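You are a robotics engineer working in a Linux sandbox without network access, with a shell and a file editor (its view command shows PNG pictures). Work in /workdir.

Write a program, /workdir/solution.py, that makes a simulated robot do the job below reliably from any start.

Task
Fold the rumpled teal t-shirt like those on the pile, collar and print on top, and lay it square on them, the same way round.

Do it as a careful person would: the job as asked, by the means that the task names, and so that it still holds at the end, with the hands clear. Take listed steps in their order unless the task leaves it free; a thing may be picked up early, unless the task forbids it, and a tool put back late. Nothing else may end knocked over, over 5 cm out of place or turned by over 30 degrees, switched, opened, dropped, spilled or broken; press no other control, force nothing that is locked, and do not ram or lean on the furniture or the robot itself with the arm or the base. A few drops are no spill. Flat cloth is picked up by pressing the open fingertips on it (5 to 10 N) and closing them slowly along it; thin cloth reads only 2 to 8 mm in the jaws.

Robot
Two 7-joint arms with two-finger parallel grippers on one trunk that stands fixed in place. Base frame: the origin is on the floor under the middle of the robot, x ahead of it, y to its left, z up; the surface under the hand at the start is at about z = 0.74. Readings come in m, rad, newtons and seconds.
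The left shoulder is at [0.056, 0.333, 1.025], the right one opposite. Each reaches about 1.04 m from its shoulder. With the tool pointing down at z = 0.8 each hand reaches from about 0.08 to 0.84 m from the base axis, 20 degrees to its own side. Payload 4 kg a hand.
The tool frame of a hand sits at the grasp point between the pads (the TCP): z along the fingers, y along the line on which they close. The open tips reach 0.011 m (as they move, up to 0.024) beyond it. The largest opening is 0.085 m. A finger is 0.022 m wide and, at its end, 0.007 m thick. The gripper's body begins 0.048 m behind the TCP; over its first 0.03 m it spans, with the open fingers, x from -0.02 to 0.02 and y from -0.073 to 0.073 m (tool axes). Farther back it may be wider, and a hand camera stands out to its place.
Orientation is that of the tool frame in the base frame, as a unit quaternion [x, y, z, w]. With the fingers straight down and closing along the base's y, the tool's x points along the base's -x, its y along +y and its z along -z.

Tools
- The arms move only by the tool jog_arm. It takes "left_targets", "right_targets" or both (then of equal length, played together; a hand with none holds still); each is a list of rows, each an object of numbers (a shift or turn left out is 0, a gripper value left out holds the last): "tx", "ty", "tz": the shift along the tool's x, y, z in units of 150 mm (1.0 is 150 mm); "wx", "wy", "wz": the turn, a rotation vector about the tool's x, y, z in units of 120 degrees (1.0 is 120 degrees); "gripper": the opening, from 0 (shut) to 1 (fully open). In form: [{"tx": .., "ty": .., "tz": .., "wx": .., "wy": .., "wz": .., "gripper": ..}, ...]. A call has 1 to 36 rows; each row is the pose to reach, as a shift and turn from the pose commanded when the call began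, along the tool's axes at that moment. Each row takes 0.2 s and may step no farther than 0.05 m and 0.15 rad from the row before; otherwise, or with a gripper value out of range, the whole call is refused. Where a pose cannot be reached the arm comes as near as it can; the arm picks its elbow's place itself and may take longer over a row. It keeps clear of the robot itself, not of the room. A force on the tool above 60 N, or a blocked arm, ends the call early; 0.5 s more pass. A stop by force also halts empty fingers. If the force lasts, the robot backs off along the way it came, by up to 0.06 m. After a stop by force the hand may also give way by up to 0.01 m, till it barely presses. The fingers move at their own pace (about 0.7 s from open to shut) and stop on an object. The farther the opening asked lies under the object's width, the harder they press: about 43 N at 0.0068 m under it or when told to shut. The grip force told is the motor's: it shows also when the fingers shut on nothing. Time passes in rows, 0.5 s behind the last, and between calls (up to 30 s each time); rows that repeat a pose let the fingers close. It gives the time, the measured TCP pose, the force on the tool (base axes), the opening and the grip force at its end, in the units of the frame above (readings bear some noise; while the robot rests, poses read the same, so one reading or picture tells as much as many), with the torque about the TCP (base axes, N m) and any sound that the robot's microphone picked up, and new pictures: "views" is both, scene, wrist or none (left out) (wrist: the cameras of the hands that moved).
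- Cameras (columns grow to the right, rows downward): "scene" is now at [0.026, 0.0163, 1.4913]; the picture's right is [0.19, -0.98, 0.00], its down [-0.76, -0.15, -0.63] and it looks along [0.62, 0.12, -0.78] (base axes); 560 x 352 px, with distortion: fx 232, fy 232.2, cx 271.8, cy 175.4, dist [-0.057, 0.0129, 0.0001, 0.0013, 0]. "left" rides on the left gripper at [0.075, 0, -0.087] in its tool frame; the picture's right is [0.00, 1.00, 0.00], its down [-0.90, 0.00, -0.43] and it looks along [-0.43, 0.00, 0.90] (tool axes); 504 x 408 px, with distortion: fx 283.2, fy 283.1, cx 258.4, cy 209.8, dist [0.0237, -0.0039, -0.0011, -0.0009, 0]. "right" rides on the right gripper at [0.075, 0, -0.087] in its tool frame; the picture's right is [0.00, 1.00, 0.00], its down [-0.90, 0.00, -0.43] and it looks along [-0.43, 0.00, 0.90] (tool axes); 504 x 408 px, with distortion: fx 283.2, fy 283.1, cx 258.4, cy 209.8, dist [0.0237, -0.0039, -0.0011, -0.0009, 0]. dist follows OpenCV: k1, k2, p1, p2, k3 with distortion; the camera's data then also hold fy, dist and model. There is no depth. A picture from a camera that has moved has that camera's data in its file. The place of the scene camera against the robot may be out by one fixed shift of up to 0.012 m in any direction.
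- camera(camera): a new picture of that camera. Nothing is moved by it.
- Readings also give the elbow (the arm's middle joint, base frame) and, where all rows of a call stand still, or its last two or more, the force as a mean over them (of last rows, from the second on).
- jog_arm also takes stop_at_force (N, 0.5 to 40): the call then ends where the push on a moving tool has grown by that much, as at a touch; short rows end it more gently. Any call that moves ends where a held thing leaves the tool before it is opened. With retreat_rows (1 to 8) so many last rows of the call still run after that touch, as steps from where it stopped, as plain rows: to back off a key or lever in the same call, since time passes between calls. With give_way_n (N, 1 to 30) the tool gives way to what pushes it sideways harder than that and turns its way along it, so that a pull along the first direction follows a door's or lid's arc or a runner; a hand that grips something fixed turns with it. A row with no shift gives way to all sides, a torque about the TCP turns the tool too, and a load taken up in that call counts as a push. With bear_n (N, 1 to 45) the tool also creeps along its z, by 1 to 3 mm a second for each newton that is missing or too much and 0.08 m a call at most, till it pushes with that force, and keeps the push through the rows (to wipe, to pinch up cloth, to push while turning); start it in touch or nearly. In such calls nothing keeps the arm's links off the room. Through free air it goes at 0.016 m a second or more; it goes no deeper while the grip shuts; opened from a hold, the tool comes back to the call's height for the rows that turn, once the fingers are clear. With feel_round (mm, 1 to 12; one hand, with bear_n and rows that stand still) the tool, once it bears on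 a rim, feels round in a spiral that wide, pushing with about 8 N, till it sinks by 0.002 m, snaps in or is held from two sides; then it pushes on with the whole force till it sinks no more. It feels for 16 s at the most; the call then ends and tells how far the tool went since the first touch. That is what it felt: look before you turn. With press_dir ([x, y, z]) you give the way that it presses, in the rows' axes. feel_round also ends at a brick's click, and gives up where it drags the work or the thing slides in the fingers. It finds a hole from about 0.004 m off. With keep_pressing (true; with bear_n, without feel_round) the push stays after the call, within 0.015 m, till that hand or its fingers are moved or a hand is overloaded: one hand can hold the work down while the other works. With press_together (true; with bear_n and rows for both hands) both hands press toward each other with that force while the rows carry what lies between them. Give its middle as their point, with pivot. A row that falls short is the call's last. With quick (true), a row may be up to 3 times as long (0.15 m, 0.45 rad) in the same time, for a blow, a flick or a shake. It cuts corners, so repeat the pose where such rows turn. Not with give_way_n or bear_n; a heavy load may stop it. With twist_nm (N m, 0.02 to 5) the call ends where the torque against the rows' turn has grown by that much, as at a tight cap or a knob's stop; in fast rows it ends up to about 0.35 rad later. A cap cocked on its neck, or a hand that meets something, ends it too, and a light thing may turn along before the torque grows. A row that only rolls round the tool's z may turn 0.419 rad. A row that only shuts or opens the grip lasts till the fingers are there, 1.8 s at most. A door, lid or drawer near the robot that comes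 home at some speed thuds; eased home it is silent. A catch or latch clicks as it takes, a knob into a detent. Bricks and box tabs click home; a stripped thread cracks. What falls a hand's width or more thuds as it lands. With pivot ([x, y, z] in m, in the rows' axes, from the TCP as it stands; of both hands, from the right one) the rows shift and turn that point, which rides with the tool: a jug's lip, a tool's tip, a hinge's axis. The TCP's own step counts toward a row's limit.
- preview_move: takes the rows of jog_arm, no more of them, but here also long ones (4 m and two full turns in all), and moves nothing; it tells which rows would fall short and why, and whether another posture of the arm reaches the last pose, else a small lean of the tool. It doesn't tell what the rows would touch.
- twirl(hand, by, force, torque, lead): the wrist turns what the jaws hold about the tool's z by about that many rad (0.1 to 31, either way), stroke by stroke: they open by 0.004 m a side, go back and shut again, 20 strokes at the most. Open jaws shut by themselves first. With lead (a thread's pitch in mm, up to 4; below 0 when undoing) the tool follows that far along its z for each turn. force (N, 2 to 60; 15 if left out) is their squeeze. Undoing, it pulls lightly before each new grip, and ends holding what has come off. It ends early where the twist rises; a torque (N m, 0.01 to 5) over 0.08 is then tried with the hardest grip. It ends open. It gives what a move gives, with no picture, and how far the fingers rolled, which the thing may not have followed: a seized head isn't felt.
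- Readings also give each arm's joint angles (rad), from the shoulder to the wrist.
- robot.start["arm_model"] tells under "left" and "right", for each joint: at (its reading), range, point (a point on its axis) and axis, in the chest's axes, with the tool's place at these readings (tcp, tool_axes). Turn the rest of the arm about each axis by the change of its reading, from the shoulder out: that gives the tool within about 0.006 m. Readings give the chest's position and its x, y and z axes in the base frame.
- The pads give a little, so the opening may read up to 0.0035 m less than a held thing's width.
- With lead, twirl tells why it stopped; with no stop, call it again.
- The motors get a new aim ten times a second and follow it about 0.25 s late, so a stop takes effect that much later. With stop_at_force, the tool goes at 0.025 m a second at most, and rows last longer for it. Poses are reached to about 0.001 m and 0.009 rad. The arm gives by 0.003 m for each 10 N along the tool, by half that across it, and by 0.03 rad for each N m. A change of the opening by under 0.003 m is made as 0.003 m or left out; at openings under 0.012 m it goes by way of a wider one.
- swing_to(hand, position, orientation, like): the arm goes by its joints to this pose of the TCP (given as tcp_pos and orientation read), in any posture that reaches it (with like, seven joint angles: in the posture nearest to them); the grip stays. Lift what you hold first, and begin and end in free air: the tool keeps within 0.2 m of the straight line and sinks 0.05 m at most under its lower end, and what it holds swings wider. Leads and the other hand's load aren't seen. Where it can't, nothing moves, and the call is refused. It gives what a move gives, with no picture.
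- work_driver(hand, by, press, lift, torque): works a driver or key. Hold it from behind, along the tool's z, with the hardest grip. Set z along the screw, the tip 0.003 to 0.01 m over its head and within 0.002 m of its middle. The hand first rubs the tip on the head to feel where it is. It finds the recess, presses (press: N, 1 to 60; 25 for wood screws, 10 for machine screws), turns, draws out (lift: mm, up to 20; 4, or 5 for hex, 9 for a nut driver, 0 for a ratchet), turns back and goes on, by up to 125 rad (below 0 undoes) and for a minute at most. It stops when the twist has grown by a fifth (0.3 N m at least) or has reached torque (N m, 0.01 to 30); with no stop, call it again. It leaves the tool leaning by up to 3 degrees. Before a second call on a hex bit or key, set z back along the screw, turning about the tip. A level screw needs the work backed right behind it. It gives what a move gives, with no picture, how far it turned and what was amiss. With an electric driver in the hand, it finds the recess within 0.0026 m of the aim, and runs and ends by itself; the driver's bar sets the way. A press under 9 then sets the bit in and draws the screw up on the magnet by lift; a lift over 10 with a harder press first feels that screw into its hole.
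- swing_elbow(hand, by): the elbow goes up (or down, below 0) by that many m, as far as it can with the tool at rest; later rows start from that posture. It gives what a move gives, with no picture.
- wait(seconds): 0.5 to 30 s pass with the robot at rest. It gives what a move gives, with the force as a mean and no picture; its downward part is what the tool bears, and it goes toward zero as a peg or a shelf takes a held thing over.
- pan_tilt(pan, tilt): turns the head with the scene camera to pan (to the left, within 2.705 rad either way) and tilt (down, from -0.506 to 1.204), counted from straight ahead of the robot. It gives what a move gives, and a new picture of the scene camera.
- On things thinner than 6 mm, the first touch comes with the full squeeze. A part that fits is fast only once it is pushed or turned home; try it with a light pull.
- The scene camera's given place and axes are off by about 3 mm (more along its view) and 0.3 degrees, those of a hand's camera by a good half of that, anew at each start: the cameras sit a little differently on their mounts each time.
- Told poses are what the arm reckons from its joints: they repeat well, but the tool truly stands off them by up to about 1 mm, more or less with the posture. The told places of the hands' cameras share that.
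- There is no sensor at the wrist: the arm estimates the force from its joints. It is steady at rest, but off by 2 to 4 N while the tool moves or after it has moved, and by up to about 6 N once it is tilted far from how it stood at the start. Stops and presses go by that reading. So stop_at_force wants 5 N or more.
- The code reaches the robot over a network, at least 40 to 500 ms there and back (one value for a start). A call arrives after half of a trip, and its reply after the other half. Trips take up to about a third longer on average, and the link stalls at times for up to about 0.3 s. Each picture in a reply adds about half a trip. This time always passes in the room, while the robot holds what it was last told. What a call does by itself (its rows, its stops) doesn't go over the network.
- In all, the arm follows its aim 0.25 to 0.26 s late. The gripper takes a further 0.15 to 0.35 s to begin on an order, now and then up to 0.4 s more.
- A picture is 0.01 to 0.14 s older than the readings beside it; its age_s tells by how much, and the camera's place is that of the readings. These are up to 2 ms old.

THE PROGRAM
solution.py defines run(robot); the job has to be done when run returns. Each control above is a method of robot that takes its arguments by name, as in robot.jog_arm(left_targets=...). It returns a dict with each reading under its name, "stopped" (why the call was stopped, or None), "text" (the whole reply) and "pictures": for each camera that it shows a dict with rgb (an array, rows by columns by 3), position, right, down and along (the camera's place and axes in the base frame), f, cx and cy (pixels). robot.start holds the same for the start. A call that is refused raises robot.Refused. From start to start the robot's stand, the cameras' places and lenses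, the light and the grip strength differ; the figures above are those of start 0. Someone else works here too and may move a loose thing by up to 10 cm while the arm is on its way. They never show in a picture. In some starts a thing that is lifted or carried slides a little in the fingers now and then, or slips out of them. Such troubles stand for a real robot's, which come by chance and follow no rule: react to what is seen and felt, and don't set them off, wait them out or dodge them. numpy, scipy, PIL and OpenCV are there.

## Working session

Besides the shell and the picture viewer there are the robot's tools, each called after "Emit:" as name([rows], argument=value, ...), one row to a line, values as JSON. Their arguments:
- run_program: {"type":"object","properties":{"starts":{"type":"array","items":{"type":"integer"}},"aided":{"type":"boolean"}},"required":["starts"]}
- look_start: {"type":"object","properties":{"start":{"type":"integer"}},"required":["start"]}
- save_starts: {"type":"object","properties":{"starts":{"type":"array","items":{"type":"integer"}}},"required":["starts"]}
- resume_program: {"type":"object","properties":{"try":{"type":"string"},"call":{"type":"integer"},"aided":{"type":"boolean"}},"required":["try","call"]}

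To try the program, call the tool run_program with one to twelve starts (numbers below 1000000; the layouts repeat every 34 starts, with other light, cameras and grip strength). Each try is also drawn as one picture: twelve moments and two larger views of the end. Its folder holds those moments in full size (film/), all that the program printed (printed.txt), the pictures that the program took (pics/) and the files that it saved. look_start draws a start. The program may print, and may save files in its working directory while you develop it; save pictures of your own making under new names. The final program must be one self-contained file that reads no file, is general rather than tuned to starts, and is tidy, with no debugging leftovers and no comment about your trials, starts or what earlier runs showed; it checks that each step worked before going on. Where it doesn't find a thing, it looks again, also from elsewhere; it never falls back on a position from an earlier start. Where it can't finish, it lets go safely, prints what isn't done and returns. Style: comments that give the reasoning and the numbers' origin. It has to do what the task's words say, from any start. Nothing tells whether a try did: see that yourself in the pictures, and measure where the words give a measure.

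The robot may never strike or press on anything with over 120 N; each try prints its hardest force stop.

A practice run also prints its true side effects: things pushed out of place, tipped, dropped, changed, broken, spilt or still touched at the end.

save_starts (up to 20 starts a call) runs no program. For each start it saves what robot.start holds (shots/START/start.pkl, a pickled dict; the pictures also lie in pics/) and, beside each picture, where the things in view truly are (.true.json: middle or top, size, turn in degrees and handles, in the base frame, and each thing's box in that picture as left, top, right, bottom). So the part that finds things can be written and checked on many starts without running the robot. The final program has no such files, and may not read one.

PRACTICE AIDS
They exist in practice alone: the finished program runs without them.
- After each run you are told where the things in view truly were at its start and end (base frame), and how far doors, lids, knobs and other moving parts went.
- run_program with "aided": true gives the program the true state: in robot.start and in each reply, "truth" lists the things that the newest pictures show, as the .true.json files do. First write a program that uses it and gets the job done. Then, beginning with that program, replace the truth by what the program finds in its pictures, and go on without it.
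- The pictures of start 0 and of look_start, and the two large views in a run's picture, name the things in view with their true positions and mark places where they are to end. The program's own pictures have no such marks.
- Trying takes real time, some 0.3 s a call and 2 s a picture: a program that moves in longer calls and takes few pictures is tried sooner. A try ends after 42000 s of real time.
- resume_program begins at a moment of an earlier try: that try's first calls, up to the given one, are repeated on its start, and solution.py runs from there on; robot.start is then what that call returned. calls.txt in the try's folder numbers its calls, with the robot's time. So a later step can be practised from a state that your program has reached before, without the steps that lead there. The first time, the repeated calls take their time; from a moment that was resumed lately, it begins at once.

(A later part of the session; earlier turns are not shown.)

```bash
cd /workdir; cat dev/core.py
```

```text
"""Fold a rumpled t-shirt like those on a pile, and lay it square on them.

Gravity does the work: a shirt that hangs taut between two pinches is flat, and laid down while the
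hands move along, it stays flat. So the shirt is
  1. hung by its chest, which brings out one corner of the hem and then the other,
  2. hung by the hem and laid on the table, print up,
  3. hung by the shoulders and laid again, till it lies even,
  4. hung by the cross fold and laid down halved,
  5. hung by one side fold and laid to and fro on the pile, which folds both sides under.
It is looked at before each step and at the end, and what has not turned out well is done again.
The folds are placed by the pile's own size and print. Lengths are in m and angles in rad.
"""
import contextlib
import itertools
import math

import cv2
import numpy as np
from scipy import ndimage, stats
from scipy.spatial.transform import Rotation

HANDS = ("left", "right")
SIDE = {"left": 1, "right": -1}
OTHER = {"left": "right", "right": "left"}
SHOULDER = {h: np.array([0.056, 0.333 * SIDE[h], 1.025]) for h in HANDS}
UPPER_ARM, FOREARM, HAND = 0.421, 0.314, 0.3095   # between the joints of the arm model
SHUT_TIP = 0.0247                                 # shut fingertips beyond the TCP
FULL_OPEN = 0.085
PINCH_OPEN = 0.045                                # gathers a ridge of about a finger's width


class Upset(Exception):
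    """A step did not go as planned; the work is taken up again from a new look."""


class Missed(Upset):
    """A pinch came to nothing, with no harm done: it can be tried again."""


class Lost(Upset):
    """The shirt is not on the table's free part."""


class OutOfTime(Exception):
    """It is too late to begin another round."""


def unit(v):
    v = np.asarray(v, float)
    return v / max(np.linalg.norm(v), 1e-9)


def heading(v):
    return math.atan2(v[1], v[0])


def along(angle):
    return np.array([math.cos(angle), math.sin(angle)])


def wrap(angle, period=2 * math.pi):
    return (angle + period / 2) % period - period / 2


def turn(rotvec):
    return Rotation.from_rotvec(rotvec).as_matrix()


# ---------------------------------------------------------------- moving

def tip_length(opening):
    """How far the tips stand beyond the TCP: they swing on links 0.057 m long."""
    return 0.011 + 0.0571 * (math.sqrt(1 - ((opening / 2 - 0.0051) / 0.0571) ** 2) - 0.7556)


def comfortable(arm, fingers, longest):
    """Whether an arm from shoulder to wrist, elbow up, is short of its stretch, its fold and its
    wrist's stop (which lies at 2.04 rad)."""
    span, radial = np.linalg.norm(arm), unit(arm[:2])
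    if not 0.28 < span < longest:
        return False
    dip = math.acos((span ** 2 + FOREARM ** 2 - UPPER_ARM ** 2) / (2 * span * FOREARM))
    rise = math.atan2(arm[2], arm[:2] @ radial) - dip
    return np.append(radial * math.cos(rise), math.sin(rise)) @ fingers > math.cos(1.85)


def tool_pose(hand, spot):
    """The TCP pose for a spot: (fingertips x, y, z, heading of the hand camera, opening,
    lean toward x, lean toward y). The hand leans further where the arm needs it."""
    tips, length = spot[:3], tip_length(spot[4])
    axes = turn([spot[6], -spot[5], 0]) @ turn([0, 0, spot[3]]) @ np.diag([1., -1., -1.])
    out = tips - SHOULDER[hand]
    hinge = unit(np.cross(axes[:, 2], out))
    most = math.acos(np.clip(unit(out) @ axes[:, 2], -1, 1))
    if np.linalg.norm(out - axes[:, 2] * (HAND + length)) <= 0.28:
        most = -0.6
    # Far out the elbow straightens rather than the wrist, which spins when it comes into line.
    longest = np.clip(np.linalg.norm(out) - 0.32, 0.71, 0.73)

    def fits(angle):
        fingers = turn(hinge * angle) @ axes[:, 2]
        return comfortable(out - fingers * (HAND + length), fingers, longest)

    if not fits(0):
        low, high = 0., most
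        for angle in np.linspace(0, most, 16)[1:]:
            if fits(angle):
                high = angle
                break
            low = angle
        for _ in range(5):
            middle = (low + high) / 2
            low, high = (low, middle) if fits(middle) else (middle, high)
        axes = turn(hinge * high) @ axes
    return tips - axes[:, 2] * length, axes


def spot_to_see(hand, point, height, yaw, grip, lean=(0, 0)):
    """The spot, so high above a point, from which the hand's camera shows the point well clear of
    the fingers: 0.17 rad inward of the tool's axis, where the fingers begin at 0.54 rad."""
    spot = to(point[:2], point[2] + height, yaw, grip, lean)
    for _ in range(8):
        tcp, axes = tool_pose(hand, spot)
        camera, ray = tcp + axes @ [0.075, 0, -0.087], axes @ [-math.sin(0.17), 0, math.cos(0.17)]
        spot[:2] += 0.4 * (point - camera - ray * (point[2] - camera[2]) / min(ray[2], -0.5))[:2]
    return spot


def to(xy=None, z=None, yaw=None, grip=None, lean=None):
    """A waypoint; what is left out stays as it was."""
    xy = (None, None) if xy is None else xy
    lean = (None, None) if lean is None else lean
    return np.array([xy[0], xy[1], z, yaw, grip, lean[0], lean[1]], float)


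def pair(middle, angle, span, z, yaw=None):
    """Waypoints for both hands, `span` apart on a line that heads for the left one."""
    return {h: to(middle + along(angle) * SIDE[h] * span / 2, z, yaw) for h in HANDS}


def corner_yaw(hand, tip, out):
    """The fingers close across a corner; but beyond 0.7 m, where the hand has to lean, across the arm,
    so that both tips still come down on the table."""
    arm = tip - SHOULDER[hand][:2]
    if np.linalg.norm(arm) > 0.7:
        return heading(arm)
    return wrap(heading(out) - 0.2 * SIDE[hand], math.pi) + 0.2 * SIDE[hand]


class Arms:
    """Turns waypoints of the fingertips into the rows of jog_arm."""

    def __init__(self, robot):
        self.robot = robot
        self.read, self.pictures = dict(robot.start), {}
        self.aim = {h: self.measured(h) for h in HANDS}
        self.spot = {h: self.spot_now(h, FULL_OPEN) for h in HANDS}

    def measured(self, hand):
        return (np.array(self.read[hand + "_tcp_pos"], float),
                Rotation.from_quat(self.read[hand + "_orientation"]).as_matrix())

    def tips(self, hand):
        tcp, axes = self.measured(hand)
        return tcp + axes[:, 2] * tip_length(self.opening(hand))

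    def opening(self, hand):
        return min(FULL_OPEN, max(0., self.read[hand + "_opening"]))

    def spot_now(self, hand, grip):
        """The spot at which a hand stands; one that was told to shut stays so."""
        axes = self.measured(hand)[1]
        lean = unit(axes[:2, 2]) * math.acos(np.clip(-axes[2, 2], -1, 1))
        yaw = heading(turn([lean[1], -lean[0], 0]).T @ axes[:, 0])
        return np.array([*self.tips(hand), yaw, self.opening(hand) * (grip > 0.001), *lean])

    def twisted(self, hand):
        """Whether the upper arm or the forearm has rolled far from the posture of swing()."""
        joints = self.read[hand + "_joint angles"]
        return max(abs(joints[2]), abs(joints[4])) > 1

    def take(self, reply):
        self.read.update(reply)
        self.pictures.update(reply.get("pictures") or {})
        return reply

    def swing(self, hand, spot):
        """Go by the joints into the elbow-up posture whose wrist has room to roll both ways."""
        tcp, axes = tool_pose(hand, spot)
        self.take(self.robot.swing_to(hand=hand, position=tcp.tolist(),
                                      orientation=Rotation.from_matrix(axes).as_quat().tolist(),
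                                      like=[0, 0.3, 0, 1.6, 0, 1.25, 0]))
        self.aim[hand], self.spot[hand] = (tcp, axes), spot

    def route(self, ways, pace):
        """The spots of the rows, for hands that pass their waypoints together."""
        rows, here = [], {h: self.spot[h] for h in ways}
        for leg in zip(*ways.values()):
            goal = {h: np.where(np.isnan(w), here[h], w) for h, w in zip(ways, leg)}
            far = max(max(np.linalg.norm((goal[h] - here[h])[:3]), 0.4 * np.abs(goal[h] - here[h])[3:].max())
                      for h in ways)
            shares = np.linspace(0, 1, 2 + int(far / 0.02))
            spots = lambda share: {h: here[h] + (goal[h] - here[h]) * share for h in ways}
            poses = [{h: tool_pose(h, s) for h, s in spots(share).items()} for share in shares]
            cost = np.cumsum([0] + [max(max(gap(a[h], b[h], pace) for h in ways), 1e-6)
                                    for a, b in zip(poses, poses[1:])])
            count = math.ceil(cost[-1])
            rows += [spots(np.interp(cost[-1] * k / count, cost, shares)) for k in range(1, count + 1)]
            here = goal
        return rows

    def move(self, ways, pace=0.046, views=None, **how):
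        """Play waypoints, {hand: [to(...), ...]}. Returns the last reply."""
        rows, last = [], dict(self.aim)
        for spots in self.route(ways, pace):
            poses = {h: tool_pose(h, s) for h, s in spots.items()}
            parts = math.ceil(max(gap(last[h], poses[h], 0.049, 0.148) for h in ways) + 1e-9)
            rows += [{h: (blend(last[h], poses[h], k / parts), spots[h]) for h in ways}
                     for k in range(1, parts + 1)]
            last = poses
        return self.play(rows, views, **how)

    def squeeze(self, hands):
        """Press with 8 N, within what picks up cloth, and shut the fingers by 0.005 m a row meanwhile.
        The hands sway by a millimetre, as a row that only shuts would halt between the steps."""
        steps = round(max(self.spot[h][4] for h in hands) / 0.0055)
        rows = []
        for k, share in enumerate([1, 1, *np.linspace(1, 0, steps + 1), 0]):
            spots = {h: self.spot[h] * [1, 1, 1, 1, share, 1, 1] for h in hands}
            for spot in spots.values():
                spot[:2] += along(spot[3]) * 0.001 * (k % 2)
            rows.append({h: (tool_pose(h, s), s) for h, s in spots.items()})
        return self.play(rows, "scene", bear_n=8)

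    def play(self, rows, views, **how):
        ways = rows[0]
        for first in range(0, len(rows), 36):
            part = rows[first:first + 36]
            call = {h + "_targets": [as_row(self.aim[h], row[h][0], row[h][1][4]) for row in part] for h in ways}
            if views and first + 36 >= len(rows):
                call["views"] = views
            reply = self.take(self.robot.jog_arm(**call, **how))
            short = [h for h in ways if gap(part[-1][h][0], self.measured(h), 0.02, 0.15) > 1]
            for h in ways:
                self.aim[h], self.spot[h] = part[-1][h][0], part[-1][h][1].copy()
                if reply["stopped"] or "bear_n" in how or short:
                    self.aim[h] = self.measured(h)
                    self.spot[h][:3] = self.tips(h)
            if "stop_at_force" in how and "as much as" in (reply["stopped"] or ""):
                break
            if reply["stopped"] or (short and "bear_n" not in how):
                for h in ways:
                    self.spot[h] = self.spot_now(h, self.spot[h][4])
                raise Upset(reply["stopped"] or f"the {short[0]} arm fell short")
        return reply


def gap(a, b, step, angle=0.138):
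    """How many rows lie between two poses."""
    return max(np.linalg.norm(b[0] - a[0]) / step, Rotation.from_matrix(a[1].T @ b[1]).magnitude() / angle)


def blend(a, b, share):
    return a[0] + (b[0] - a[0]) * share, a[1] @ turn(Rotation.from_matrix(a[1].T @ b[1]).as_rotvec() * share)


def as_row(origin, pose, opening):
    shift = origin[1].T @ (pose[0] - origin[0]) / 0.15
    twist = Rotation.from_matrix(origin[1].T @ pose[1]).as_rotvec() / math.radians(120)
    values = [*shift, *twist, np.clip(opening / FULL_OPEN, 0, 1)]
    return dict(zip(("tx", "ty", "tz", "wx", "wy", "wz", "gripper"), map(float, values)))


# ---------------------------------------------------------------- seeing

CELL = 0.0025                                     # of the plan view; a scene pixel covers about 0.003 m
PLAN = np.stack(np.meshgrid(np.arange(0.05, 1.15, CELL), np.arange(-0.6, 0.85, CELL), indexing="ij"), -1)


def pixels(picture, points):
    """Where points of the base frame fall in a picture; far outside if out of its view."""
    ray = (points - np.asarray(picture["position"])) @ np.array(
        [picture["right"], picture["down"], picture["along"]]).T
    depth = np.maximum(ray[..., 2], 1e-3)
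    x, y = ray[..., 0] / depth, ray[..., 1] / depth
    k1, k2, p1, p2, k3 = picture["dist"]
    r2 = np.minimum(x * x + y * y, 3)
    radial = 1 + r2 * (k1 + r2 * (k2 + r2 * k3))
    u = picture["f"] * (x * radial + 2 * p1 * x * y + p2 * (r2 + 2 * x * x)) + picture["cx"]
    v = picture["fy"] * (y * radial + p1 * (r2 + 2 * y * y) + 2 * p2 * x * y) + picture["cy"]
    return np.clip(np.stack([u, v], -1), -3000, 3000).astype(np.float32)


def disc(radius):
    return cv2.getStructuringElement(cv2.MORPH_ELLIPSE, (2 * round(radius) + 1,) * 2)


def morph(mask, kind, metres):
    return cv2.morphologyEx(mask.astype(np.uint8), kind, disc(metres / CELL)) > 0


def teal_pixels(rgb):
    """Against the pale table and walls the cloth has about half as much red as green, and under
    0.6 of their brightness; shadows and the black fingers keep the table's hue."""
    rgb = cv2.GaussianBlur(rgb.astype(np.float32), (0, 0), 0.7)
    bright = rgb.sum(2)
    rgb = rgb / np.median(rgb[bright > 0.7 * np.percentile(bright, 97)], 0)
    soft = cv2.GaussianBlur(rgb, (0, 0), 1.0)
    core = soft[..., 0] + 0.015 < 0.4 * (soft[..., 1] + soft[..., 2])
    core = cv2.morphologyEx(core.astype(np.uint8), cv2.MORPH_OPEN, disc(1))
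    return (cv2.dilate(core, disc(2)) > 0) & (rgb[..., 0] < 0.52)


def level(z):
    return np.dstack([PLAN, np.full(PLAN.shape[:2], z)])


def lay_out(picture, image, points):
    """What an image of a picture's size shows at a grid of points."""
    return cv2.remap(image.astype(np.float32), pixels(picture, points), None, cv2.INTER_LINEAR)


class View:
    """Pictures laid out on a grid of points: cloth, print and what can be seen. Each picture comes
    with a mask of the pixels to leave out, and each point is taken from the nearest camera."""

    def __init__(self, points, *shots):
        self.shots, self.points = shots, points
        teal, nearest = None, np.full(points.shape[:2], np.inf)
        for picture, hidden in shots:
            shown = lay_out(picture, teal_pixels(picture["rgb"]), points) > 0.5
            distance = np.linalg.norm(points - picture["position"], axis=-1)
            better = (lay_out(picture, ~hidden, points) > 0.5) & (distance < nearest)
            nearest[better] = distance[better]
            teal = shown if teal is None else np.where(better, shown, teal)
        self.seen = np.isfinite(nearest)
        # The print's strokes are under 0.015 m wide, so closing the cloth over them finds them.
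        self.cloth = ndimage.binary_fill_holes(morph(teal, cv2.MORPH_CLOSE, 0.0075))
        self.print = morph(self.cloth, cv2.MORPH_ERODE, 0.005) & ~teal & self.seen


class Box:
    """A rectangle on the table: its middle, the way its length runs, its length and its width."""

    def __init__(self, middle, angle, length=0., width=0.):
        self.middle, self.angle, self.length, self.width = np.array(middle), angle, length, width
        self.axes = np.array([along(angle), along(angle + math.pi / 2)])

    def point(self, lengthwise, leftward):
        return self.middle + np.array([lengthwise, leftward]) @ self.axes

    def local(self, points):
        return (points - self.middle) @ self.axes.T

    def corners(self):
        return np.array([self.point(a * self.length / 2, b * self.width / 2)
                         for a, b in ((1, 1), (1, -1), (-1, -1), (-1, 1))])

    def mask(self, margin=0.):
        return (np.abs(self.local(PLAN)) < np.array([self.length, self.width]) / 2 + margin).all(-1)


def box_across(left, right):
    return Box((left + right) / 2, heading(left - right) - math.pi / 2, 0, np.linalg.norm(left - right))


def box_round(mask, angle):
    """The tightest rectangle round a mask whose length runs about along the angle."""
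    points = PLAN[mask].astype(np.float32)
    box = Box((0, 0), angle + wrap(math.radians(cv2.minAreaRect(points)[2]) - angle, math.pi / 2))
    low, high = box.local(points).min(0), box.local(points).max(0)
    return Box(box.point(*(low + high) / 2), box.angle, *(high - low + CELL / 2))


def largest(mask):
    labels, count = ndimage.label(mask)
    if not count:
        return mask
    return labels == 1 + np.argmax(np.bincount(labels.ravel())[1:])


def area(mask):
    return mask.sum() * CELL ** 2


def within(point, radius):
    return np.linalg.norm(PLAN - point, axis=-1) < radius


def solid_points(mask):
    points = PLAN[morph(mask, cv2.MORPH_OPEN, CELL)]
    if len(points) < 20:
        raise Missed("there is no cloth where a corner should be")
    return points


def tip_of(mask, direction):
    """The outermost point of a mask along a direction, and the way its corner points."""
    points = solid_points(mask)
    reach = points @ unit(direction)
    outer = points[reach > reach.max() - 0.004]
    tip = outer[np.argmin(np.linalg.norm(outer - outer.mean(0), axis=1))]
    return tip, unit(tip - points[np.linalg.norm(points - tip, axis=1) < 0.05].mean(0))


def farthest(mask, middle):
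    """The point of a mask that is farthest from a middle, and the way to it."""
    points = solid_points(mask)
    tip = points[np.argmax(np.linalg.norm(points - middle, axis=1))]
    return tip, unit(tip - middle)


def shirt_in(view):
    """The largest piece of cloth in a view, if that is the size of a palm at least."""
    mask = largest(morph(view.cloth, cv2.MORPH_OPEN, 0.005))
    if area(mask) < 0.004:
        raise Lost("the shirt is not to be seen on the table")
    return view.cloth & morph(mask, cv2.MORPH_DILATE, 0.01)


def corner_toward(direction, region=True):
    return lambda view: tip_of(shirt_in(view) & region, direction)


def lettering(view, mask):
    """The points of the print on a piece of cloth, or None where none shows."""
    marks = view.print & mask
    marks &= largest(morph(marks, cv2.MORPH_DILATE, 0.025))
    return PLAN[marks] if area(marks) > 0.0001 else None


def slant(letters, frame):
    """How far the lines of print climb along a frame for each metre to its left."""
    lengthwise, leftward = np.linalg.eigh(np.cov(frame.local(letters).T))[1][:, 1]
    return math.tan(math.atan2(lengthwise, leftward))


def reach_of(mask, frame, stations, side):
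    """How far a mask reaches to the left (1) or right (-1) of a frame at stations along it."""
    local = frame.local(PLAN[mask])
    return np.array([(side * local[np.abs(local[:, 0] - s) < 0.004, 1]).max(initial=0) for s in stations])


def edge_of(mask, frame, first, last, side):
    """The straight line through that stretch of the outline, as its distance from the frame's
    middle and its heading, and how far the outline commonly strays from it."""
    stations = np.linspace(first, last, 21)
    reach = reach_of(mask, frame, stations, side)
    slope, offset = stats.theilslopes(reach, stations, method="joint")[:2]
    stray = np.percentile(np.abs(reach - offset - slope * stations), 80)
    return offset, frame.angle + side * math.atan(slope), stray


def neckline(mask, frame):
    """How far to the left of a frame and how far ahead the middle between the collar's tips lies.
    They stand out of the outline level with each other, 0.14 m apart, with a dip between them."""
    stations = np.arange(-0.13, 0.131, 0.005)
    tops = reach_of(mask, Box(frame.middle, frame.angle + math.pi / 2), stations, -1)
    left, dip, right = tops[28:], tops[14:-14], tops[:-28]
    best = np.argmax(left + right - dip - np.abs(left - right) / 2)
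    return stations[14 + best], (left + right)[best] / 2


def shoulders(mask, letters, angle):
    """The two points at which to pinch the shoulders, or None unless both lie out. They end 0.21 m from
    the neck, and where the outline has dropped 0.09 m under the collar it is no longer theirs."""
    middle = letters.mean(0)
    # A slant of the print is mostly a turn of the whole chest, and for the rest a shear.
    frame = Box(middle, angle - 0.7 * np.clip(slant(letters, Box(middle, angle)), -0.3, 0.3))
    across = Box(middle, frame.angle + math.pi / 2)
    collar = reach_of(mask, across, np.linspace(-0.1, 0.1, 21), -1).max()
    ends = []
    for side in (1, -1):
        stations = side * np.arange(0.09, 0.22, 0.005)
        tops = reach_of(mask, across, stations, -1)
        on_shoulder = np.flatnonzero((np.hypot(stations, collar - tops) < 0.21) & (collar - tops < 0.09))
        # The collar lies 0.18 m over the print, unless it is turned under or something lies beyond it.
        if not (len(on_shoulder) and 0.11 < collar < 0.22):
            return None
        edge = frame.point(tops[on_shoulder[-1]], stations[on_shoulder[-1]])
        ends.append(edge + unit(middle - edge) * 0.022)
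    return ends


def beside_collar(mask, letters, hint):
    """On a shirt that lies out, flat or halved, a point on the shoulder next to the collar and the way
    the collar heads; else None. That way runs across the lines of print and off the cloth's middle,
    or with the hint, a unit vector, where the print is within 0.05 m of that middle."""
    middle = letters.mean(0)
    up = np.linalg.eigh(np.cov(letters.T))[1][:, 0]
    frame = Box(middle, heading(up * np.sign(up @ (middle - PLAN[mask].mean(0) + 0.05 * hint))))
    # At 0.11 m to either side, the shoulders lie 0.17 m over the print.
    tops = reach_of(mask, Box(middle, frame.angle + math.pi / 2), (0.11, -0.11), -1)
    best = np.argmin(np.abs(tops - 0.17))
    if area(mask) < 0.12 or abs(tops[best] - 0.17) > 0.05:
        return None
    return frame.point(tops[best], (0.11, -0.11)[best]), frame.axes[0]


def table_edge(view, picture, start, axis, sign, stretch):
    """The first long straight step in brightness met on the way out from a point on the table."""
    grey = np.log(5 + lay_out(picture, picture["rgb"].mean(2), view.points))
    step = np.abs(np.roll(grey, 2, axis) - np.roll(grey, -2, axis))
    bare = morph(view.seen & ~morph(view.cloth, cv2.MORPH_DILATE, 0.01), cv2.MORPH_ERODE, 0.01)
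    bare &= np.abs(PLAN[..., 1 - axis] - start[1 - axis]) < stretch
    profile = np.ma.median(np.ma.array(step, mask=~bare), axis=1 - axis).filled(0) * (bare.sum(1 - axis) > 30)
    places = PLAN[:, 0, 0] if axis == 0 else PLAN[0, :, 1]
    profile[(places - start[axis]) * sign < 0.1] = 0
    # The floor is a third darker than the table or more; shadows make steps of a few per cent.
    steps = np.flatnonzero(profile > 0.15)
    if not len(steps):
        raise Upset("the table's edge is not to be seen")
    first = steps[0] if sign > 0 else steps[-1]
    return places[np.argmax(profile * (np.abs(places - places[first]) < 0.015))]


def height_of(first, second, points, lowest):
    """The height of a patterned level surface over the points: that at which two pictures, taken
    from different places, show the same there."""
    def likeness(z):
        grid = np.dstack([points[None], np.full((1, len(points)), z)])
        a, b = (lay_out(p, cv2.GaussianBlur(p["rgb"][..., 0], (0, 0), 1.5), grid)[0] for p in (first, second))
        return np.corrcoef(a, b)[0, 1]

    heights = lowest + np.arange(0, 0.15, 0.002)
    scores = np.nan_to_num([likeness(z) for z in heights])
    if scores.max() < 0.7:
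        raise Upset("the print on the pile is not to be seen")
    return heights[np.argmax(scores)]
```

```bash
cd /workdir; sed -n 1,420p dev/work.py
```

```text
# ---------------------------------------------------------------- the job

INSET = 0.02                  # of a pinch from the cloth's edge: a finger's width
HANG = 0.71                   # height at which a shirt, two piles long, hangs free
BODY = 1.6                    # a spread shirt's width over a folded one's
DEPTH = 0.72                  # of the table, less a margin to the wall behind it
NEAREST = 0.34                # least x at which the arms can hold the shirt at its full height
PANS = (0.15, -0.1, 0.4)      # the head's; each has the whole table in view
PATIENCE = 600                # s, the time of two slow rounds; after it no new round is begun


class Job:
    """The work goes through the stages unseen, rumpled, spread, halved, stacked and done."""

    def __init__(self, robot):
        self.robot, self.arms = robot, Arms(robot)
        self.stage, self.setbacks = "unseen", 0
        self.pans = itertools.cycle(PANS)
        self.table = 0.74         # till it has been felt
        self.near = self.right = self.mid = None          # the table's edges, and its free part's middle
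        self.pile = self.pile_top = self.print_to_fold = self.print_points = None
        self.collar = None        # the way it heads, where the shirt was laid down so
        self.shaken = 0           # how often it has hung by its shoulders since it hung by its hem
        self.taken = {}           # where the hands have picked up a shirt that lay flat or halved
        self.pats = []            # places along the pile that are still to be pressed

    # ---- looking

    def shot(self, camera):
        """A camera's latest picture, and the pixels in which the robot may hide things."""
        picture = self.arms.pictures[camera]
        hidden = np.zeros(picture["rgb"].shape[:2], np.uint8)
        if camera != "scene":
            tcp, axes = self.arms.measured(camera)
            hidden[int(pixels(picture, tcp + axes @ [0.013, 0, SHUT_TIP + 0.003])[1]):] = 1
            return picture, hidden > 0
        # Each arm, with its hand and camera, fits into a chain of balls of 0.07 m radius.
        for hand in HANDS:
            tcp, axes = self.arms.measured(hand)
            chain = [SHOULDER[hand], np.array(self.arms.read[hand + "_elbow"]), tcp - axes[:, 2] * HAND,
                     tcp - axes[:, 2] * 0.1, tcp + axes @ [0.07, 0, -0.11], tcp - axes[:, 2] * 0.03]
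            for point in np.vstack([np.linspace(a, b, 12) for a, b in zip(chain, chain[1:])]):
                depth = (point - picture["position"]) @ picture["along"]
                if depth > 0.1:
                    middle = tuple(map(int, pixels(picture, point)))
                    cv2.circle(hidden, middle, int(picture["f"] * 0.07 / depth), 1, -1)
        return picture, hidden > 0

    def view(self, *cameras, above=0.005):
        """The table's top as the cameras' latest pictures show it, with the pile left out."""
        shots = [self.shot(camera) for camera in cameras]
        view = View(level(self.table + above), *shots)
        covered = np.zeros(PLAN.shape[:2], np.uint8)
        for picture, _ in shots:
            eye, foot = np.array(picture["position"]), self.pile.corners()
            top = eye[:2] + (foot - eye[:2]) * (eye[2] - self.table - above) / max(eye[2] - self.pile_top, 0.05)
            cells = ((np.vstack([foot, top]) - PLAN[0, 0]) / CELL)[:, ::-1].astype(np.int32)
            cv2.fillConvexPoly(covered, cv2.convexHull(cells), 1)
        # The scene camera's place may be out by 0.012 m, which slanting rays make twice as much.
        covered = morph(covered, cv2.MORPH_DILATE, 0.025 if "scene" in cameras else 0.015)
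        # What hangs over the table's edges cannot be pinched.
        x, y = PLAN[..., 0], PLAN[..., 1]
        covered |= (x < self.near + 0.01) | (x > self.near + DEPTH) | (y < self.right + 0.01)
        view.cloth &= ~covered
        view.seen &= ~covered
        return view

    def check_unmoved(self, before, points):
        """The arms can hide cloth but not add any: new cloth near the points means that it was moved.
        A shift of 0.03 m bares more than the 0.002 square metres that are let pass."""
        fresh = self.view("scene").cloth & before.seen & ~morph(before.cloth, cv2.MORPH_DILATE, 0.015)
        fresh &= np.any([within(point, 0.3) for point in points], axis=0)
        if area(fresh) > 0.002:
            raise Missed("the shirt has been moved")

    def park(self, hand):
        """Beside the table's free part, and out of the scene camera's way."""
        return to((0.42, 0.42 * SIDE[hand]), self.table + 0.3, 0, PINCH_OPEN, (0, 0))

    def clear_view(self):
        for hand in reversed(HANDS):
            if self.arms.twisted(hand):
                self.arms.swing(hand, self.park(hand))
        self.arms.move({h: [self.park(h)] for h in HANDS}, views="scene")

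    def turn_head(self):
        self.arms.take(self.robot.pan_tilt(pan=next(self.pans), tilt=0.95))

    def find_shirt(self):
        """The view and the shirt in it, from other pans if need be; None if it is not on the table."""
        self.clear_view()
        for _ in PANS:
            view = self.view("scene")
            with contextlib.suppress(Lost):
                return view, shirt_in(view)
            self.turn_head()
        return None

    def overlook(self, middle, angle, yaw, grip=PINCH_OPEN):
        """The shirt and its print as both hand cameras, 0.3 m apart on a line that heads for the left
        one, see them from 0.5 m up. That is true to about 0.003 m, unlike the scene camera."""
        points = {h: np.append(middle + along(angle) * SIDE[h] * 0.15, self.table) for h in HANDS}
        self.arms.move({h: [spot_to_see(h, points[h], 0.4, yaw, grip)] for h in HANDS}, views="both")
        view = self.view(*HANDS)
        mask = shirt_in(view)
        return mask, lettering(view, mask)

    def survey(self):
        """Find the table's free part, its height, and the pile."""
        arms = self.arms
        for hand in HANDS:
            arms.swing(hand, to((0.48, 0.3 * SIDE[hand]), self.table + 0.28, 0, FULL_OPEN, (0, 0)))
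        self.turn_head()
        # Raised and held out, the left arm lets the head see under it.
        arms.move({"left": [to((0.7, 0.2), 1.2, grip=PINCH_OPEN)], "right": [self.park("right")]}, views="scene")
        view = View(level(self.table), self.shot("scene"))
        labels, count = ndimage.label(view.cloth)
        blobs = sorted((labels == k for k in range(1, count + 1)), key=area)[-2:]
        if len(blobs) < 2 or area(blobs[0]) < 0.01:
            raise Upset("the shirt and the pile are not both to be seen")
        # The pile is the one that fills its rectangle, as far as the arms let it be seen.
        heap, pile = sorted(blobs, key=lambda m: area(m & view.seen) / area(box_round(m, 0).mask(CELL) & view.seen))
        middle, picture = PLAN[heap].mean(0), arms.pictures["scene"]
        self.near = table_edge(view, picture, middle, 0, -1, 0.25)
        self.right = table_edge(view, picture, (self.near + 0.12, middle[1]), 1, -1, 0.1)
        self.table = self.touch("right", (self.near + 0.15, self.right + 0.08), self.table + 0.02)
        self.pile = box_round(pile, 0)
        aside, above = (self.look_at_pile(leftward, 0)[0] for leftward in (-0.2, -0.02))
        self.pile_top = height_of(aside, above, PLAN[self.pile.mask(-0.07)], self.table)
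        self.measure_pile()
        self.mid = (self.right + self.pile.middle[1] - self.pile.width / 2) / 2
        self.stage = "rumpled"

    def touch(self, hand, xy, above):
        """The height of what lies under xy, felt with the fingertips and the least force that can be told."""
        self.arms.move({hand: [to(xy, above + 0.1), to(z=above)]})
        if not self.arms.move({hand: [to(z=above - 0.07)]}, pace=0.005, stop_at_force=5)["stopped"]:
            raise Upset("felt no table where it should be")
        height = self.arms.tips(hand)[2]
        self.arms.move({hand: [to(z=height + 0.1)]})
        return height

    def look_at_pile(self, leftward=0., yaw=math.pi / 2):
        """From 0.55 m up, by default with the picture's long side along the pile."""
        spot = spot_to_see("left", np.append(self.pile.point(-0.04, leftward), self.table), 0.46, yaw, 0)
        self.arms.move({"left": [spot], "right": [self.park("right")]}, views="both")
        return self.shot("left")

    def measure_pile(self):
        """The top shirt's outline and print. Its rounded edges are widest some 0.005 m under its top.
        A pile that is found well off its last place may be seen in part, and is looked at again."""
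        for _ in range(4):
            view = View(level(self.pile_top - 0.005), self.look_at_pile())
            mask = largest(morph(view.cloth & view.seen & self.pile.mask(0.04), cv2.MORPH_OPEN, 0.005))
            letters = lettering(view, morph(mask, cv2.MORPH_ERODE, 0.02))
            if letters is None:
                raise Upset("the print on the pile is not to be seen")
            last, self.pile = self.pile, box_round(mask, 0)
            if self.pile.mask()[~last.mask(0.03)].sum() == 0:
                break
        self.print_to_fold = self.pile.length / 2 + self.pile.local(letters.mean(0))[0]
        self.print_points = len(letters)

    # ---- handling

    def close_on(self, points, surface):
        """Press the open tips on the cloth at {hand: xy} and close them along it."""
        arms = self.arms
        # Counted from where the hands truly are, the way down ends 0.007 m up whatever they have sagged.
        for hand in points:
            arms.aim[hand] = arms.measured(hand)
        arms.move({h: [to(xy, surface + 0.045), to(z=surface + 0.007)] for h, xy in points.items()})
        arms.squeeze(list(points))
        for hand in points:
            if not self.holds(hand):
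                raise Missed(f"the {hand} fingers closed on nothing")

    def holds(self, hand):
        """Told to shut, yet open by half of what the thinnest pinch reads."""
        return self.arms.spot[hand][4] < 0.001 < self.arms.opening(hand)

    def take_corner(self, hand, choose, radii=(0.06,), above=0.005):
        """Pinch the corner that choose(view) gives as (tip, the way it points), with a closer look
        for each radius that it is sought in. The other hand stays as it is."""
        for tries_left in (2, 1, 0):
            try:
                before = self.view("scene")
                tip, out = choose(self.view("scene", above=above))
                for radius in radii:
                    yaw = corner_yaw(hand, tip, out)
                    spot = spot_to_see(hand, np.append(tip, self.table), 0.08 + 1.5 * radius, yaw, PINCH_OPEN)
                    self.arms.move({hand: [spot]}, views="both")
                    self.check_unmoved(before, [tip])
                    view = self.view(hand)
                    tip, way = tip_of(view.cloth & view.seen & within(tip, radius), out)
                self.close_on({hand: tip - unit(way + out) * INSET}, self.table)
                self.check_unmoved(before, [tip])
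                return
            except Missed:
                if not tries_left:
                    raise
                self.let_go([hand])

    def pick_up(self, points, yaw):
        """Pinch a point with each hand. Returns their distance."""
        before = self.view("scene")
        self.arms.move({h: [to(xy, self.table + 0.12, yaw, lean=(0, 0))] for h, xy in points.items()}, views="scene")
        self.check_unmoved(before, points.values())
        self.close_on(points, self.table)
        self.check_unmoved(before, points.values())
        self.taken = points
        return np.linalg.norm(points["left"] - points["right"])

    def let_go(self, hands, park=True):
        """Open, wait the 0.8 s that the fingers may take, back off along them, and rise."""
        ways, self.taken = {}, {}
        for hand in hands:
            here, back = self.arms.spot[hand][:3], -self.arms.aim[hand][1][:, 2]
            steps = [here + back * distance for distance in (0.002, 0.004, 0.006, 0.008, 0.07)]
            ways[hand] = [to(p[:2], p[2], grip=0.03) for p in steps] + [to(z=steps[-1][2] + 0.07)]
            if park:
                ways[hand].append(self.park(hand))
        self.arms.move(ways, views="scene")

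    def abreast(self, x, span, height, yaw=None):
        """Waypoints for both hands side by side, so high over the middle of the table's free part."""
        return pair(np.array([x, self.mid]), math.pi / 2, span, self.table + height, yaw)

    def carry(self, *pairs, **how):
        reply = self.arms.move({h: [p[h] for p in pairs] for h in HANDS}, **how)
        if not all(map(self.holds, HANDS)):
            raise Upset("the shirt has slipped from a hand")
        return reply

    def span(self):
        return np.linalg.norm(self.arms.tips("left") - self.arms.tips("right"))

    def stretch(self, middle, angle, height, yaw, least, most):
        """Lift by both hands and draw them apart till the cloth is taut. The stop lies well over the
        force's error of 4 N, and the knit gives by 0.03 m under it, so the hands ease off by that."""
        z = self.table + height
        self.carry(pair(middle, angle, min(least, self.span()), z, yaw))
        if not self.carry(pair(middle, angle, most, z), pace=0.005, stop_at_force=7, views="scene")["stopped"]:
            return most
        span = self.span() - 0.03
        self.carry(pair(middle, angle, span, z), views="scene")
        return span

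    def put_down(self):
        """Lay whatever hangs from the hands on the table, drawn out, and let go of it."""
        arms = self.arms
        held = [h for h in HANDS if self.holds(h) and arms.spot[h][2] > self.table + 0.05]
        lifts = [np.linalg.norm(arms.tips(h) - np.append(xy, self.table)) for h, xy in self.taken.items()]
        if held and max(lifts, default=1) < 0.25:
            # Lifted so little, most of the shirt still lies as it did; put back, it may have another shake.
            arms.move({h: [to(self.taken[h], self.table + 0.02)] for h in held}, pace=0.035)
            self.shaken = min(self.shaken, 1)
        elif any(arms.spot[h][2] > self.table + 0.1 for h in held):
            hand, self.collar, self.stage = max(held, key=arms.opening), None, "rumpled"
            # Side by side over the table's middle, the arms are out of each other's way.
            ways = self.abreast(0.5, 0.3, 0.5, 0)
            for h in HANDS:
                ways[h][4:] = 0 if h == hand else PINCH_OPEN, 0, 0
            arms.move({h: [to(z=arms.spot[h][2] + 0.03, grip=ways[h][4]), ways[h]] for h in HANDS})
            # It comes to lie aslant, with 0.17 m or more between its line and the edges or the pile.
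            way = [to((0.64, self.mid - 0.15 * SIDE[hand]), self.table + HANG),
                   to((self.near + 0.17, self.mid + 0.15 * SIDE[hand]), self.table + 0.05)]
            arms.move({hand: way, OTHER[hand]: [self.park(OTHER[hand])] * 2})
        self.let_go(HANDS, park=False)

    # ---- spreading

    def chest(self, view):
        """The tip of the lobe that bears the print, as the collar lies just beyond the lettering."""
        mask = shirt_in(view)
        letters = lettering(view, mask)
        if letters is not None:
            return farthest(mask & within(letters.mean(0), 0.09), PLAN[mask].mean(0))
        return farthest(mask, PLAN[mask].mean(0)) if self.collar is None else tip_of(mask, along(self.collar))

    def shoulder(self, view):
        """The point beside the collar, where a pinch takes the upper half alone even of a halved shirt."""
        mask = shirt_in(view)
        letters, hint = lettering(view, mask), np.zeros(2) if self.collar is None else along(self.collar)
        return None if letters is None else beside_collar(mask, letters, hint)

    def take_chest(self):
        """Pinch the shirt near its collar. The lobes of a heap stand some 0.025 m high. Returns the hand."""
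        self.clear_view()
        if self.shoulder(self.view("scene")):
            choose, radii, above = lambda view: self.shoulder(view) or self.chest(view), (0.04,), 0.005
        else:
            choose, radii, above = self.chest, (0.09, 0.03), 0.025
        hand = "left" if choose(self.view("scene", above=above))[0][1] > 0.02 else "right"
        self.take_corner(hand, choose, radii, above)
        return hand

    def take_off_pile(self):
        """Pinch the shirt on the pile beside its collar, so that one corner of the hem will hang lowest;
        further in after a miss. On so soft a bed the fingers take the top layers alone. Returns the hand."""
        xy, surface = self.pile.point(*np.array([0.1, -0.07]) / (1 + self.setbacks)), self.pile_top + 0.015
        self.arms.move({"left": [to(xy, surface + 0.13, 0, PINCH_OPEN, (0, 0))]})
        self.close_on({"left": xy}, surface)
        self.arms.move({"left": [to(z=surface + 0.33)]})
        return "left"

    def trail(self, hand):
        """Let the shirt hang from one hand, then draw out two thirds of it, going down no faster than
        along, so that its lowest corner lies alone on the other hand's side."""
        side, free = SIDE[hand], OTHER[hand]
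        way = [to(z=min(self.arms.spot[hand][2] + 0.15, self.table + HANG)),
               to((0.55, self.mid - 0.19 * side), self.table + HANG, 0, lean=(0, 0)),
               to((0.55, self.mid + 0.29 * side), self.table + 0.29)]
        self.arms.move({hand: way, free: [self.park(free)] * 3}, views="scene")
        if not self.holds(hand):
            raise Upset("the shirt has slipped from the hand")

    def take_hem(self, upper):
        """From the chest in one hand to one corner of the hem in each."""
        lower = OTHER[upper]
        # The shirt is laid toward the robot and askew, which brings the free corner to the upper hand's side.
        skew, outward = -0.26 * SIDE[lower], along(0.19 * SIDE[lower])
        x, y, drop = self.near + 0.08, self.mid - 0.04 * SIDE[lower], 0.48
        better = None
        for _ in range(5):
            # Hung by its chest, a shirt's lowest point is a corner of the hem.
            if not better:
                self.trail(upper)
            self.take_corner(lower, better or corner_toward((0, SIDE[lower])))
            # Hung by chest and corner, some 0.55 m apart, its lowest point is the hem's other corner,
            # less than the hem's width under the hands: lay it down so.
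            span = self.stretch((x, y) + along(skew) * drop, skew + math.pi / 2, drop, 0, 0.44, 0.72)
            # The left hand comes down a hand's breadth short of the pile.
            end = np.array([x, min(y, self.pile.corners()[:, 1].min() - 0.06 - span / 2)])
            self.carry(pair(end + along(skew) * drop, skew + math.pi / 2, span, self.table + drop),
                       pair(end, skew + math.pi / 2, span, self.table + 0.06), views="scene")
            tip = corner_toward(outward)(self.view("scene"))[0]
            ahead, aside = Box(self.arms.tips(lower)[:2], skew).local(tip)
            # A corner that lies more toward the chest than ahead belongs to a sleeve. One that lies much
            # closer than the hem is wide tells that the hand has a bunch; it had better take that one.
            of_hem = abs(aside) < ahead
            if of_hem and 0.55 < math.hypot(ahead, aside) / (BODY * self.pile.width) < 1.15:
                self.let_go([upper])
                self.take_corner(upper, corner_toward(outward))
                return
            self.let_go([lower])
            better = corner_toward(outward, within(tip, 0.1)) if of_hem and not better else None
        raise Upset("the corners of the hem do not come free")

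    def print_faces_robot(self, x):
        """Whether the shirt that hangs across the table at x shows a quarter of its print or more."""
        wall = np.dstack([np.full(PLAN.shape[:2], x), PLAN[..., 1], PLAN[..., 0] + 0.4])
        view = View(wall, self.shot("scene"))
        sheet = largest(view.cloth & (np.abs(wall[..., 1] - self.mid) < 0.33) & (wall[..., 2] > self.table + 0.08))
        return (view.print & sheet).sum() > self.print_points / 4

    def spread(self, upper):
        """Hang the shirt by its hem and lay it down along the table's depth. The face that looks away
        from where the hands go comes to lie on top, so the print's side decides the way."""
        self.stage, self.collar, self.shaken = "rumpled", None, 0
        self.take_hem(upper)
        # The hem is 0.45 m wide, and a pinch may lie 0.06 m off its corner. At x = 0.62 the head sees the print.
        span = self.stretch(np.array([0.62, self.mid]), math.pi / 2, HANG, 0, 0.33, 0.52)
        first, last = self.near + DEPTH - 0.04, max(self.near - 0.01, 0.25)
        if self.print_faces_robot(0.62):
            first, last = max(self.near + 0.03, NEAREST), first
        # Going down no faster than along, the hands keep the cloth that is laid from bunching.
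        self.carry(self.abreast(first, span, HANG))
        self.carry(self.abreast(last, span, max(0.025, HANG - 0.02 - abs(last - first))))
        self.stage, self.collar = "spread", 0 if first > last else math.pi
        self.let_go(HANDS)

    def shake_out(self, chest):
        """Hang the shirt by its shoulders, drawn taut, and lay it down again the same way round. That
        takes out the shear and the pleats which the hem leaves. Returns whether the shoulders were there."""
        mask, letters = self.overlook(chest.point(0.08, 0), math.pi / 2, 0)
        ends = None if letters is None else shoulders(mask, letters, chest.angle)
        if ends is None:
            return False
        span = self.pick_up(dict(zip(HANDS, sorted(ends, key=lambda end: -end[1]))), 0)
        # The collar comes to lie 0.08 m beyond the hands, and has to stay on the table and in their reach.
        away = math.cos(chest.angle) > 0
        if away:
            first, last = max(self.near + 0.03, NEAREST), min(self.near + DEPTH - 0.1, 0.86)
        else:
            first, last = self.near + DEPTH - 0.03, self.near + 0.11
        # The way out is shorter than the shirt, so its hem is left lying; but a second shake lifts all of it.
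        low = abs(last - first) + 0.02
        top = low if away and not self.shaken else HANG - 0.06
        self.shaken += 1
        span = self.stretch(np.array([min(first, 0.62), self.mid]), math.pi / 2, top, 0, span, 0.52)
        self.carry(self.abreast(first, span, top))
        self.carry(self.abreast(first, span, low), self.abreast(last, span, 0.02), self.abreast(last, span, 0.015),
                   pace=0.04)
        self.let_go(HANDS)
        return True

    # ---- folding

    def fold_line(self, mask, letters, angle):
        """A Box as wide as the spread shirt on the line where it is to be halved, heading for the collar,
        and the shirt's worst flaw as a share of what is allowed."""
        frame = Box(letters.mean(0), angle)
        for _ in range(3):
            # The sleeves end 0.1 m under the print.
            (left, one, stray), (right, two, other) = (edge_of(mask, frame, -0.33, -0.13, side) for side in (1, -1))
            frame = Box(frame.middle, (one + two) / 2)
        aside, ahead = neckline(mask, frame)
        short = self.pile.length - self.print_to_fold - ahead
        # Where wrinkles have shortened the chest, the fold goes lower, to share the error between print and
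        # collar. It comes out 0.004 m further from the robot than it is pinched, and a half that is too
        # short does less harm than one that is too long.
        depth = self.print_to_fold + 0.6 * np.clip(short, 0, 0.045) + 0.004 * math.cos(angle) - 0.007
        # The print slants with the knit's rows, but more with wrinkles, so under half of its slant is followed.
        taper, climb = one - two, slant(letters, frame)
        sides = left - taper * depth / 2, taper * depth / 2 - right
        line = box_across(*[frame.point(0.4 * climb * y - depth, y) for y in sides])
        below = reach_of(mask, Box(line.middle, frame.angle + math.pi / 2), (-0.14, 0, 0.14), 1).min()
```

```bash
cd /workdir; sed -n 420,640p dev/work.py
```

```text
        below = reach_of(mask, Box(line.middle, frame.angle + math.pi / 2), (-0.14, 0, 0.14), 1).min()
        # Each limit is what would put an edge or the collar of the folded shirt out by about 0.025 m.
        flaws = (abs(line.width - BODY * self.pile.width) / 0.05,             # pleats along the body
                 abs(left - right) / 0.062,                                   # front twisted against back
                 abs(climb) / 0.21, abs(taper) / 0.38, max(stray, other) / 0.015, abs(aside) / 0.036, short / 0.042,
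                 (0.27 - below) / 0.1)                                        # hem turned back toward the fold
        return line, max(flaws)

    def halve(self, chest, allowed):
        """Lift the shirt by the two ends of the cross fold and lay it down again, so that the lower
        half trails under the upper one. It ends with its collar to the left, where the pile is.
        Returns whether the shirt was spread well enough for that."""
        turned = 1 if math.cos(chest.angle) > 0 else -1
        mask, letters = self.overlook(chest.point(-0.12, 0), math.pi / 2, -turned * math.pi / 2)
        if letters is None:
            return False
        line, flaw = self.fold_line(mask, letters, chest.angle)
        if not flaw < allowed:
            return False
        yaw, across = wrap(line.angle - math.pi / 2), (1 + turned) * math.pi / 2
        span = self.pick_up({h: line.point(0, turned * SIDE[h] * (line.width / 2 - INSET)) for h in HANDS}, yaw)
        # Both halves hang clear at this height, and 0.012 m of stretch keeps the fold from sagging.
        high = self.pile.length + 0.04
        taut = max(span, BODY * self.pile.width - 2 * INSET) + 0.012
        span = self.stretch(line.middle, yaw + across, high - 0.03, yaw, span, taut)
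        # The hand nearer to the robot has to stay out of the other arm's way, so the turn ends 0.17 rad
        # short of a right angle and the right hand leans off.
        goal = Box((max(self.near + 0.24, 0.5), self.mid - 0.19 + 0.06 * turned), math.pi / 2 - 0.17 * turned)
        start, last = goal.point(high + 0.03, 0), goal.angle - math.pi / 2

        def hands(place, yaw, height, lean):
            both = pair(place, yaw + across, span, self.table + height, yaw)
            both["right"][5:] = along(yaw + math.pi / 2) * lean
            return both

        self.carry(*[hands(line.middle + (start - line.middle) * s, yaw + (last - yaw) * s, high, 0.45 * s)
                     for s in np.linspace(0, 1, 7)[1:]])
        self.carry(hands(goal.middle, last, 0.02, 0.3), pace=0.035)
        self.stage, self.collar = "halved", goal.angle
        self.let_go(HANDS)
        return True

    def half_shirt(self, mask, letters, angle):
        """A Box in the middle of the cross fold, heading for the collar and as long as the halved shirt;
        how much further the print lies from the fold than the pile's; and the worst flaw, as in fold_line."""
        middle = letters.mean(0)
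        for _ in range(2):
            below, across, stray = edge_of(mask, Box(middle, angle + math.pi / 2), -0.17, 0.17, 1)
            angle = across - math.pi / 2
        aside, ahead = neckline(mask, Box(middle, angle))
        # Where collar and print are out of line, both get near the middle, and the collar nearer.
        half = Box(Box(middle, angle).point(-below, 0.7 * aside), angle, below + ahead)
        extra, longer = below - self.print_to_fold, half.length - self.pile.length
        flaws = (abs(longer) / 0.027, -extra / 0.025,
                 (longer + extra) / 0.047,                                    # shoulders far beyond the hem
                 abs(slant(letters, half)) / 0.15, stray / 0.012, abs(aside) / 0.052)
        return half, extra, max(flaws)

    def stack(self, chest, allowed):
        """Hang the halved shirt by its right side fold and take it to the pile. Returns whether it was
        halved well enough for that."""
        # The pile is measured anew, as someone may have moved it meanwhile.
        self.measure_pile()
        pile = self.pile
        # The fingers open wider than for other pinches, to take up four layers.
        mask, letters = self.overlook(chest.point(0.015, -0.03), chest.angle, chest.angle, 0.06)
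        if letters is None:
            return False
        half, extra, flaw = self.half_shirt(mask, letters, chest.angle)
        if not flaw < allowed:
            return False
        # The upper pinch must take both the shoulder and the hem, which is shorter where that is longer.
        side = 0.004 - pile.width / 2
        top = reach_of(mask, Box(half.middle, half.angle + math.pi / 2), [side], -1)[0]
        ends = {"left": min(top - 0.035, pile.length - 0.062 - abs(extra)), "right": 0.022}
        span = self.pick_up({h: half.point(end, side) for h, end in ends.items()}, half.angle) + 0.008
        # The cross fold bulges out behind the lower pinch, so the hands go 0.01 m further ahead.
        between = sum(ends.values()) / 2
        self.lay_on_pile(half.point(between, side), half.angle, span, between - half.length / 2 + 0.01)
        return True

    def lay_on_pile(self, middle, angle, span, lengthwise):
        """Laid leftward onto the pile, the hanging shirt's lower end becomes the left flap; on the
        way back the body covers it and the right flap trails under. Both hands are then on the robot's
        left, one behind the other, and lean so that their wrists and cameras pass each other."""
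        arms, pile = self.arms, self.pile

        def hands(place, angle, z, left=(0, 0), right=0., twist=0.):
            both = pair(place, angle, span, z, angle)
            both["left"][5:] = left
            both["right"][3] += twist
            both["right"][5:] = along(angle + twist + math.pi / 2) * right
            return both

        def over(leftward, height, *leans):
            return hands(pile.point(lengthwise, leftward), pile.angle, self.pile_top + height, *leans)

        # Body, flap and sleeve hang 0.5 m long. On the way down, height and leftward place add up to
        # `line`, so that one pile's width of cloth still hangs when the flap reaches the left edge;
        # the bend of the fold takes up 0.01 m, and the cloth runs 0.025 m ahead of the hands.
        high, aloft = 0.52, np.array([0.56, self.mid + 0.03])
        line, turn_at = 1.5 * pile.width - 0.01, pile.width / 2 - 0.025
        self.carry(hands(middle, angle, self.table + 0.03), hands(aloft, angle, self.pile_top + high))
        self.stage, self.collar = "rumpled", None
        z, swivel = self.pile_top + high, pile.angle - angle
        self.carry(*[hands(aloft, angle + swivel * s, z, (0.6 * s, 0), 0.9 * s, 0.26 * s)
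                     for s in np.linspace(0, 1, 7)[1:]], over(line - high, high, (0.6, 0), 1.2, 0.26), pace=0.04)
        # A pause and a slow pace keep the cloth from swinging.
        arms.take(self.robot.wait(seconds=1))
        self.carry(over(turn_at, line - turn_at, (0.25, 0.45), 1.2, 0.26),
                   over(turn_at, line - pile.width / 2, (0.25, 0.45), 1.2, 0.26), pace=0.028)
        # The pinched ridge falls outward when it is let go, so it ends a finger's width inside the edge.
        self.carry(over(INSET - pile.width / 2, 0.022, (0, 0.7), 0.7), pace=0.028)
        self.stage, self.pats = "stacked", [0.09, -0.02, -0.11]
        self.let_go(HANDS, park=False)
        arms.move({"left": [to(z=self.table + 0.35, lean=(0, 0))],
                   "right": [to((0.4, self.mid - 0.05), self.table + 0.25)]})

    def pat_down(self):
        """Press the left fold flat, which the laying has left standing as a loop some 0.05 m high."""
        arms, pile = self.arms, self.pile
        while self.pats:
            xy = pile.point(self.pats[0], pile.width / 2 - 0.03)
            above = to(xy, self.pile_top + 0.09, pile.angle - math.pi / 2, 0.07, (0, 0.3))
            arms.move({"left": [above, to(z=self.pile_top + 0.045)], "right": [self.park("right")] * 2})
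            arms.move({"left": [to(z=self.pile_top)]}, pace=0.005, stop_at_force=8)
            arms.move({"left": [above]})
            del self.pats[0]

    def lies_square(self):
        """Whether the print lies where the pile's does, and no edge stands out over the pile's. Seen from
        above, the higher shirt's edges seem 0.005 m further out than they are."""
        pile = self.pile
        view = View(level(self.pile_top + 0.015), self.look_at_pile())
        mask = largest(view.cloth & view.seen & pile.mask(0.2))
        letters = lettering(view, morph(mask, cv2.MORPH_ERODE, 0.02))
        if letters is None or len(letters) < 0.7 * self.print_points:
            return False
        over = np.abs(pile.local(PLAN[mask])).max(0) - np.array([pile.length, pile.width]) / 2
        shift = pile.local(letters.mean(0)) - (self.print_to_fold - pile.length / 2, 0)
        return over.max() < 0.021 and np.abs(shift).max() < 0.04 and abs(slant(letters, pile)) < 0.12

    # ---- deciding

    def late(self):
        return self.arms.read["clock"] - self.robot.start["clock"] > PATIENCE

    def go_on(self, chest):
        """Take a spread or halved shirt one step further. Returns whether it lay well enough for that.
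        More is let pass as the means to better it run out."""
        if self.stage == "halved":
            return self.stack(chest, 2 if self.late() else 1)
        return (self.shaken > 0 and self.halve(chest, 0.4 + 0.3 * self.shaken)
                or self.shaken < 2 and self.shake_out(chest)
                or self.late() and self.halve(chest, 2))

    def next_step(self):
        """Look how the shirt lies and take it one step further, or else begin a new round."""
        if self.stage == "unseen":
            self.survey()
            return
        found = None
        if self.stage == "stacked":
            self.pat_down()
            if self.lies_square():
                self.stage = "done"
                return
        else:
            found = self.find_shirt()
            if not found and self.lies_square():
                raise Lost("the shirt is neither on the table nor on the pile")
        # A step that has failed twice running is not tried a third time.
        if found and self.stage != "rumpled" and self.setbacks < 2:
            letters = lettering(*found)
            if letters is not None and self.go_on(Box(letters.mean(0), self.collar)):
                return
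        if self.late():
            raise OutOfTime()
        if self.stage != "rumpled":
            print(f"The shirt is not {self.stage} neatly; beginning anew.")
        self.spread(self.take_chest() if found else self.take_off_pile())


UNDONE = {"unseen": "the shirt and the pile were not found",
          "rumpled": "the shirt is neither folded nor laid square on the pile",
          "spread": "the shirt lies on the table, not folded",
          "halved": "the shirt lies on the table, folded once only",
          "stacked": "the shirt lies on the pile, but not neatly"}


def run(robot):
    job = Job(robot)
    troubles = (Upset, robot.Refused)
    while job.stage != "done" and job.setbacks < 6:
        try:
            if job.setbacks:
                job.put_down()
            job.next_step()
            job.setbacks = 0
        except troubles as trouble:
            job.setbacks += 1
            print(f"Setback: {trouble}")
        except OutOfTime:
            break
    if job.stage == "done":
        print("The shirt lies folded and square on the pile.")
        return
    for step in (job.put_down, job.clear_view):
        with contextlib.suppress(*troubles):
            step()
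    print(f"Not done: {UNDONE[job.stage]}.")
```

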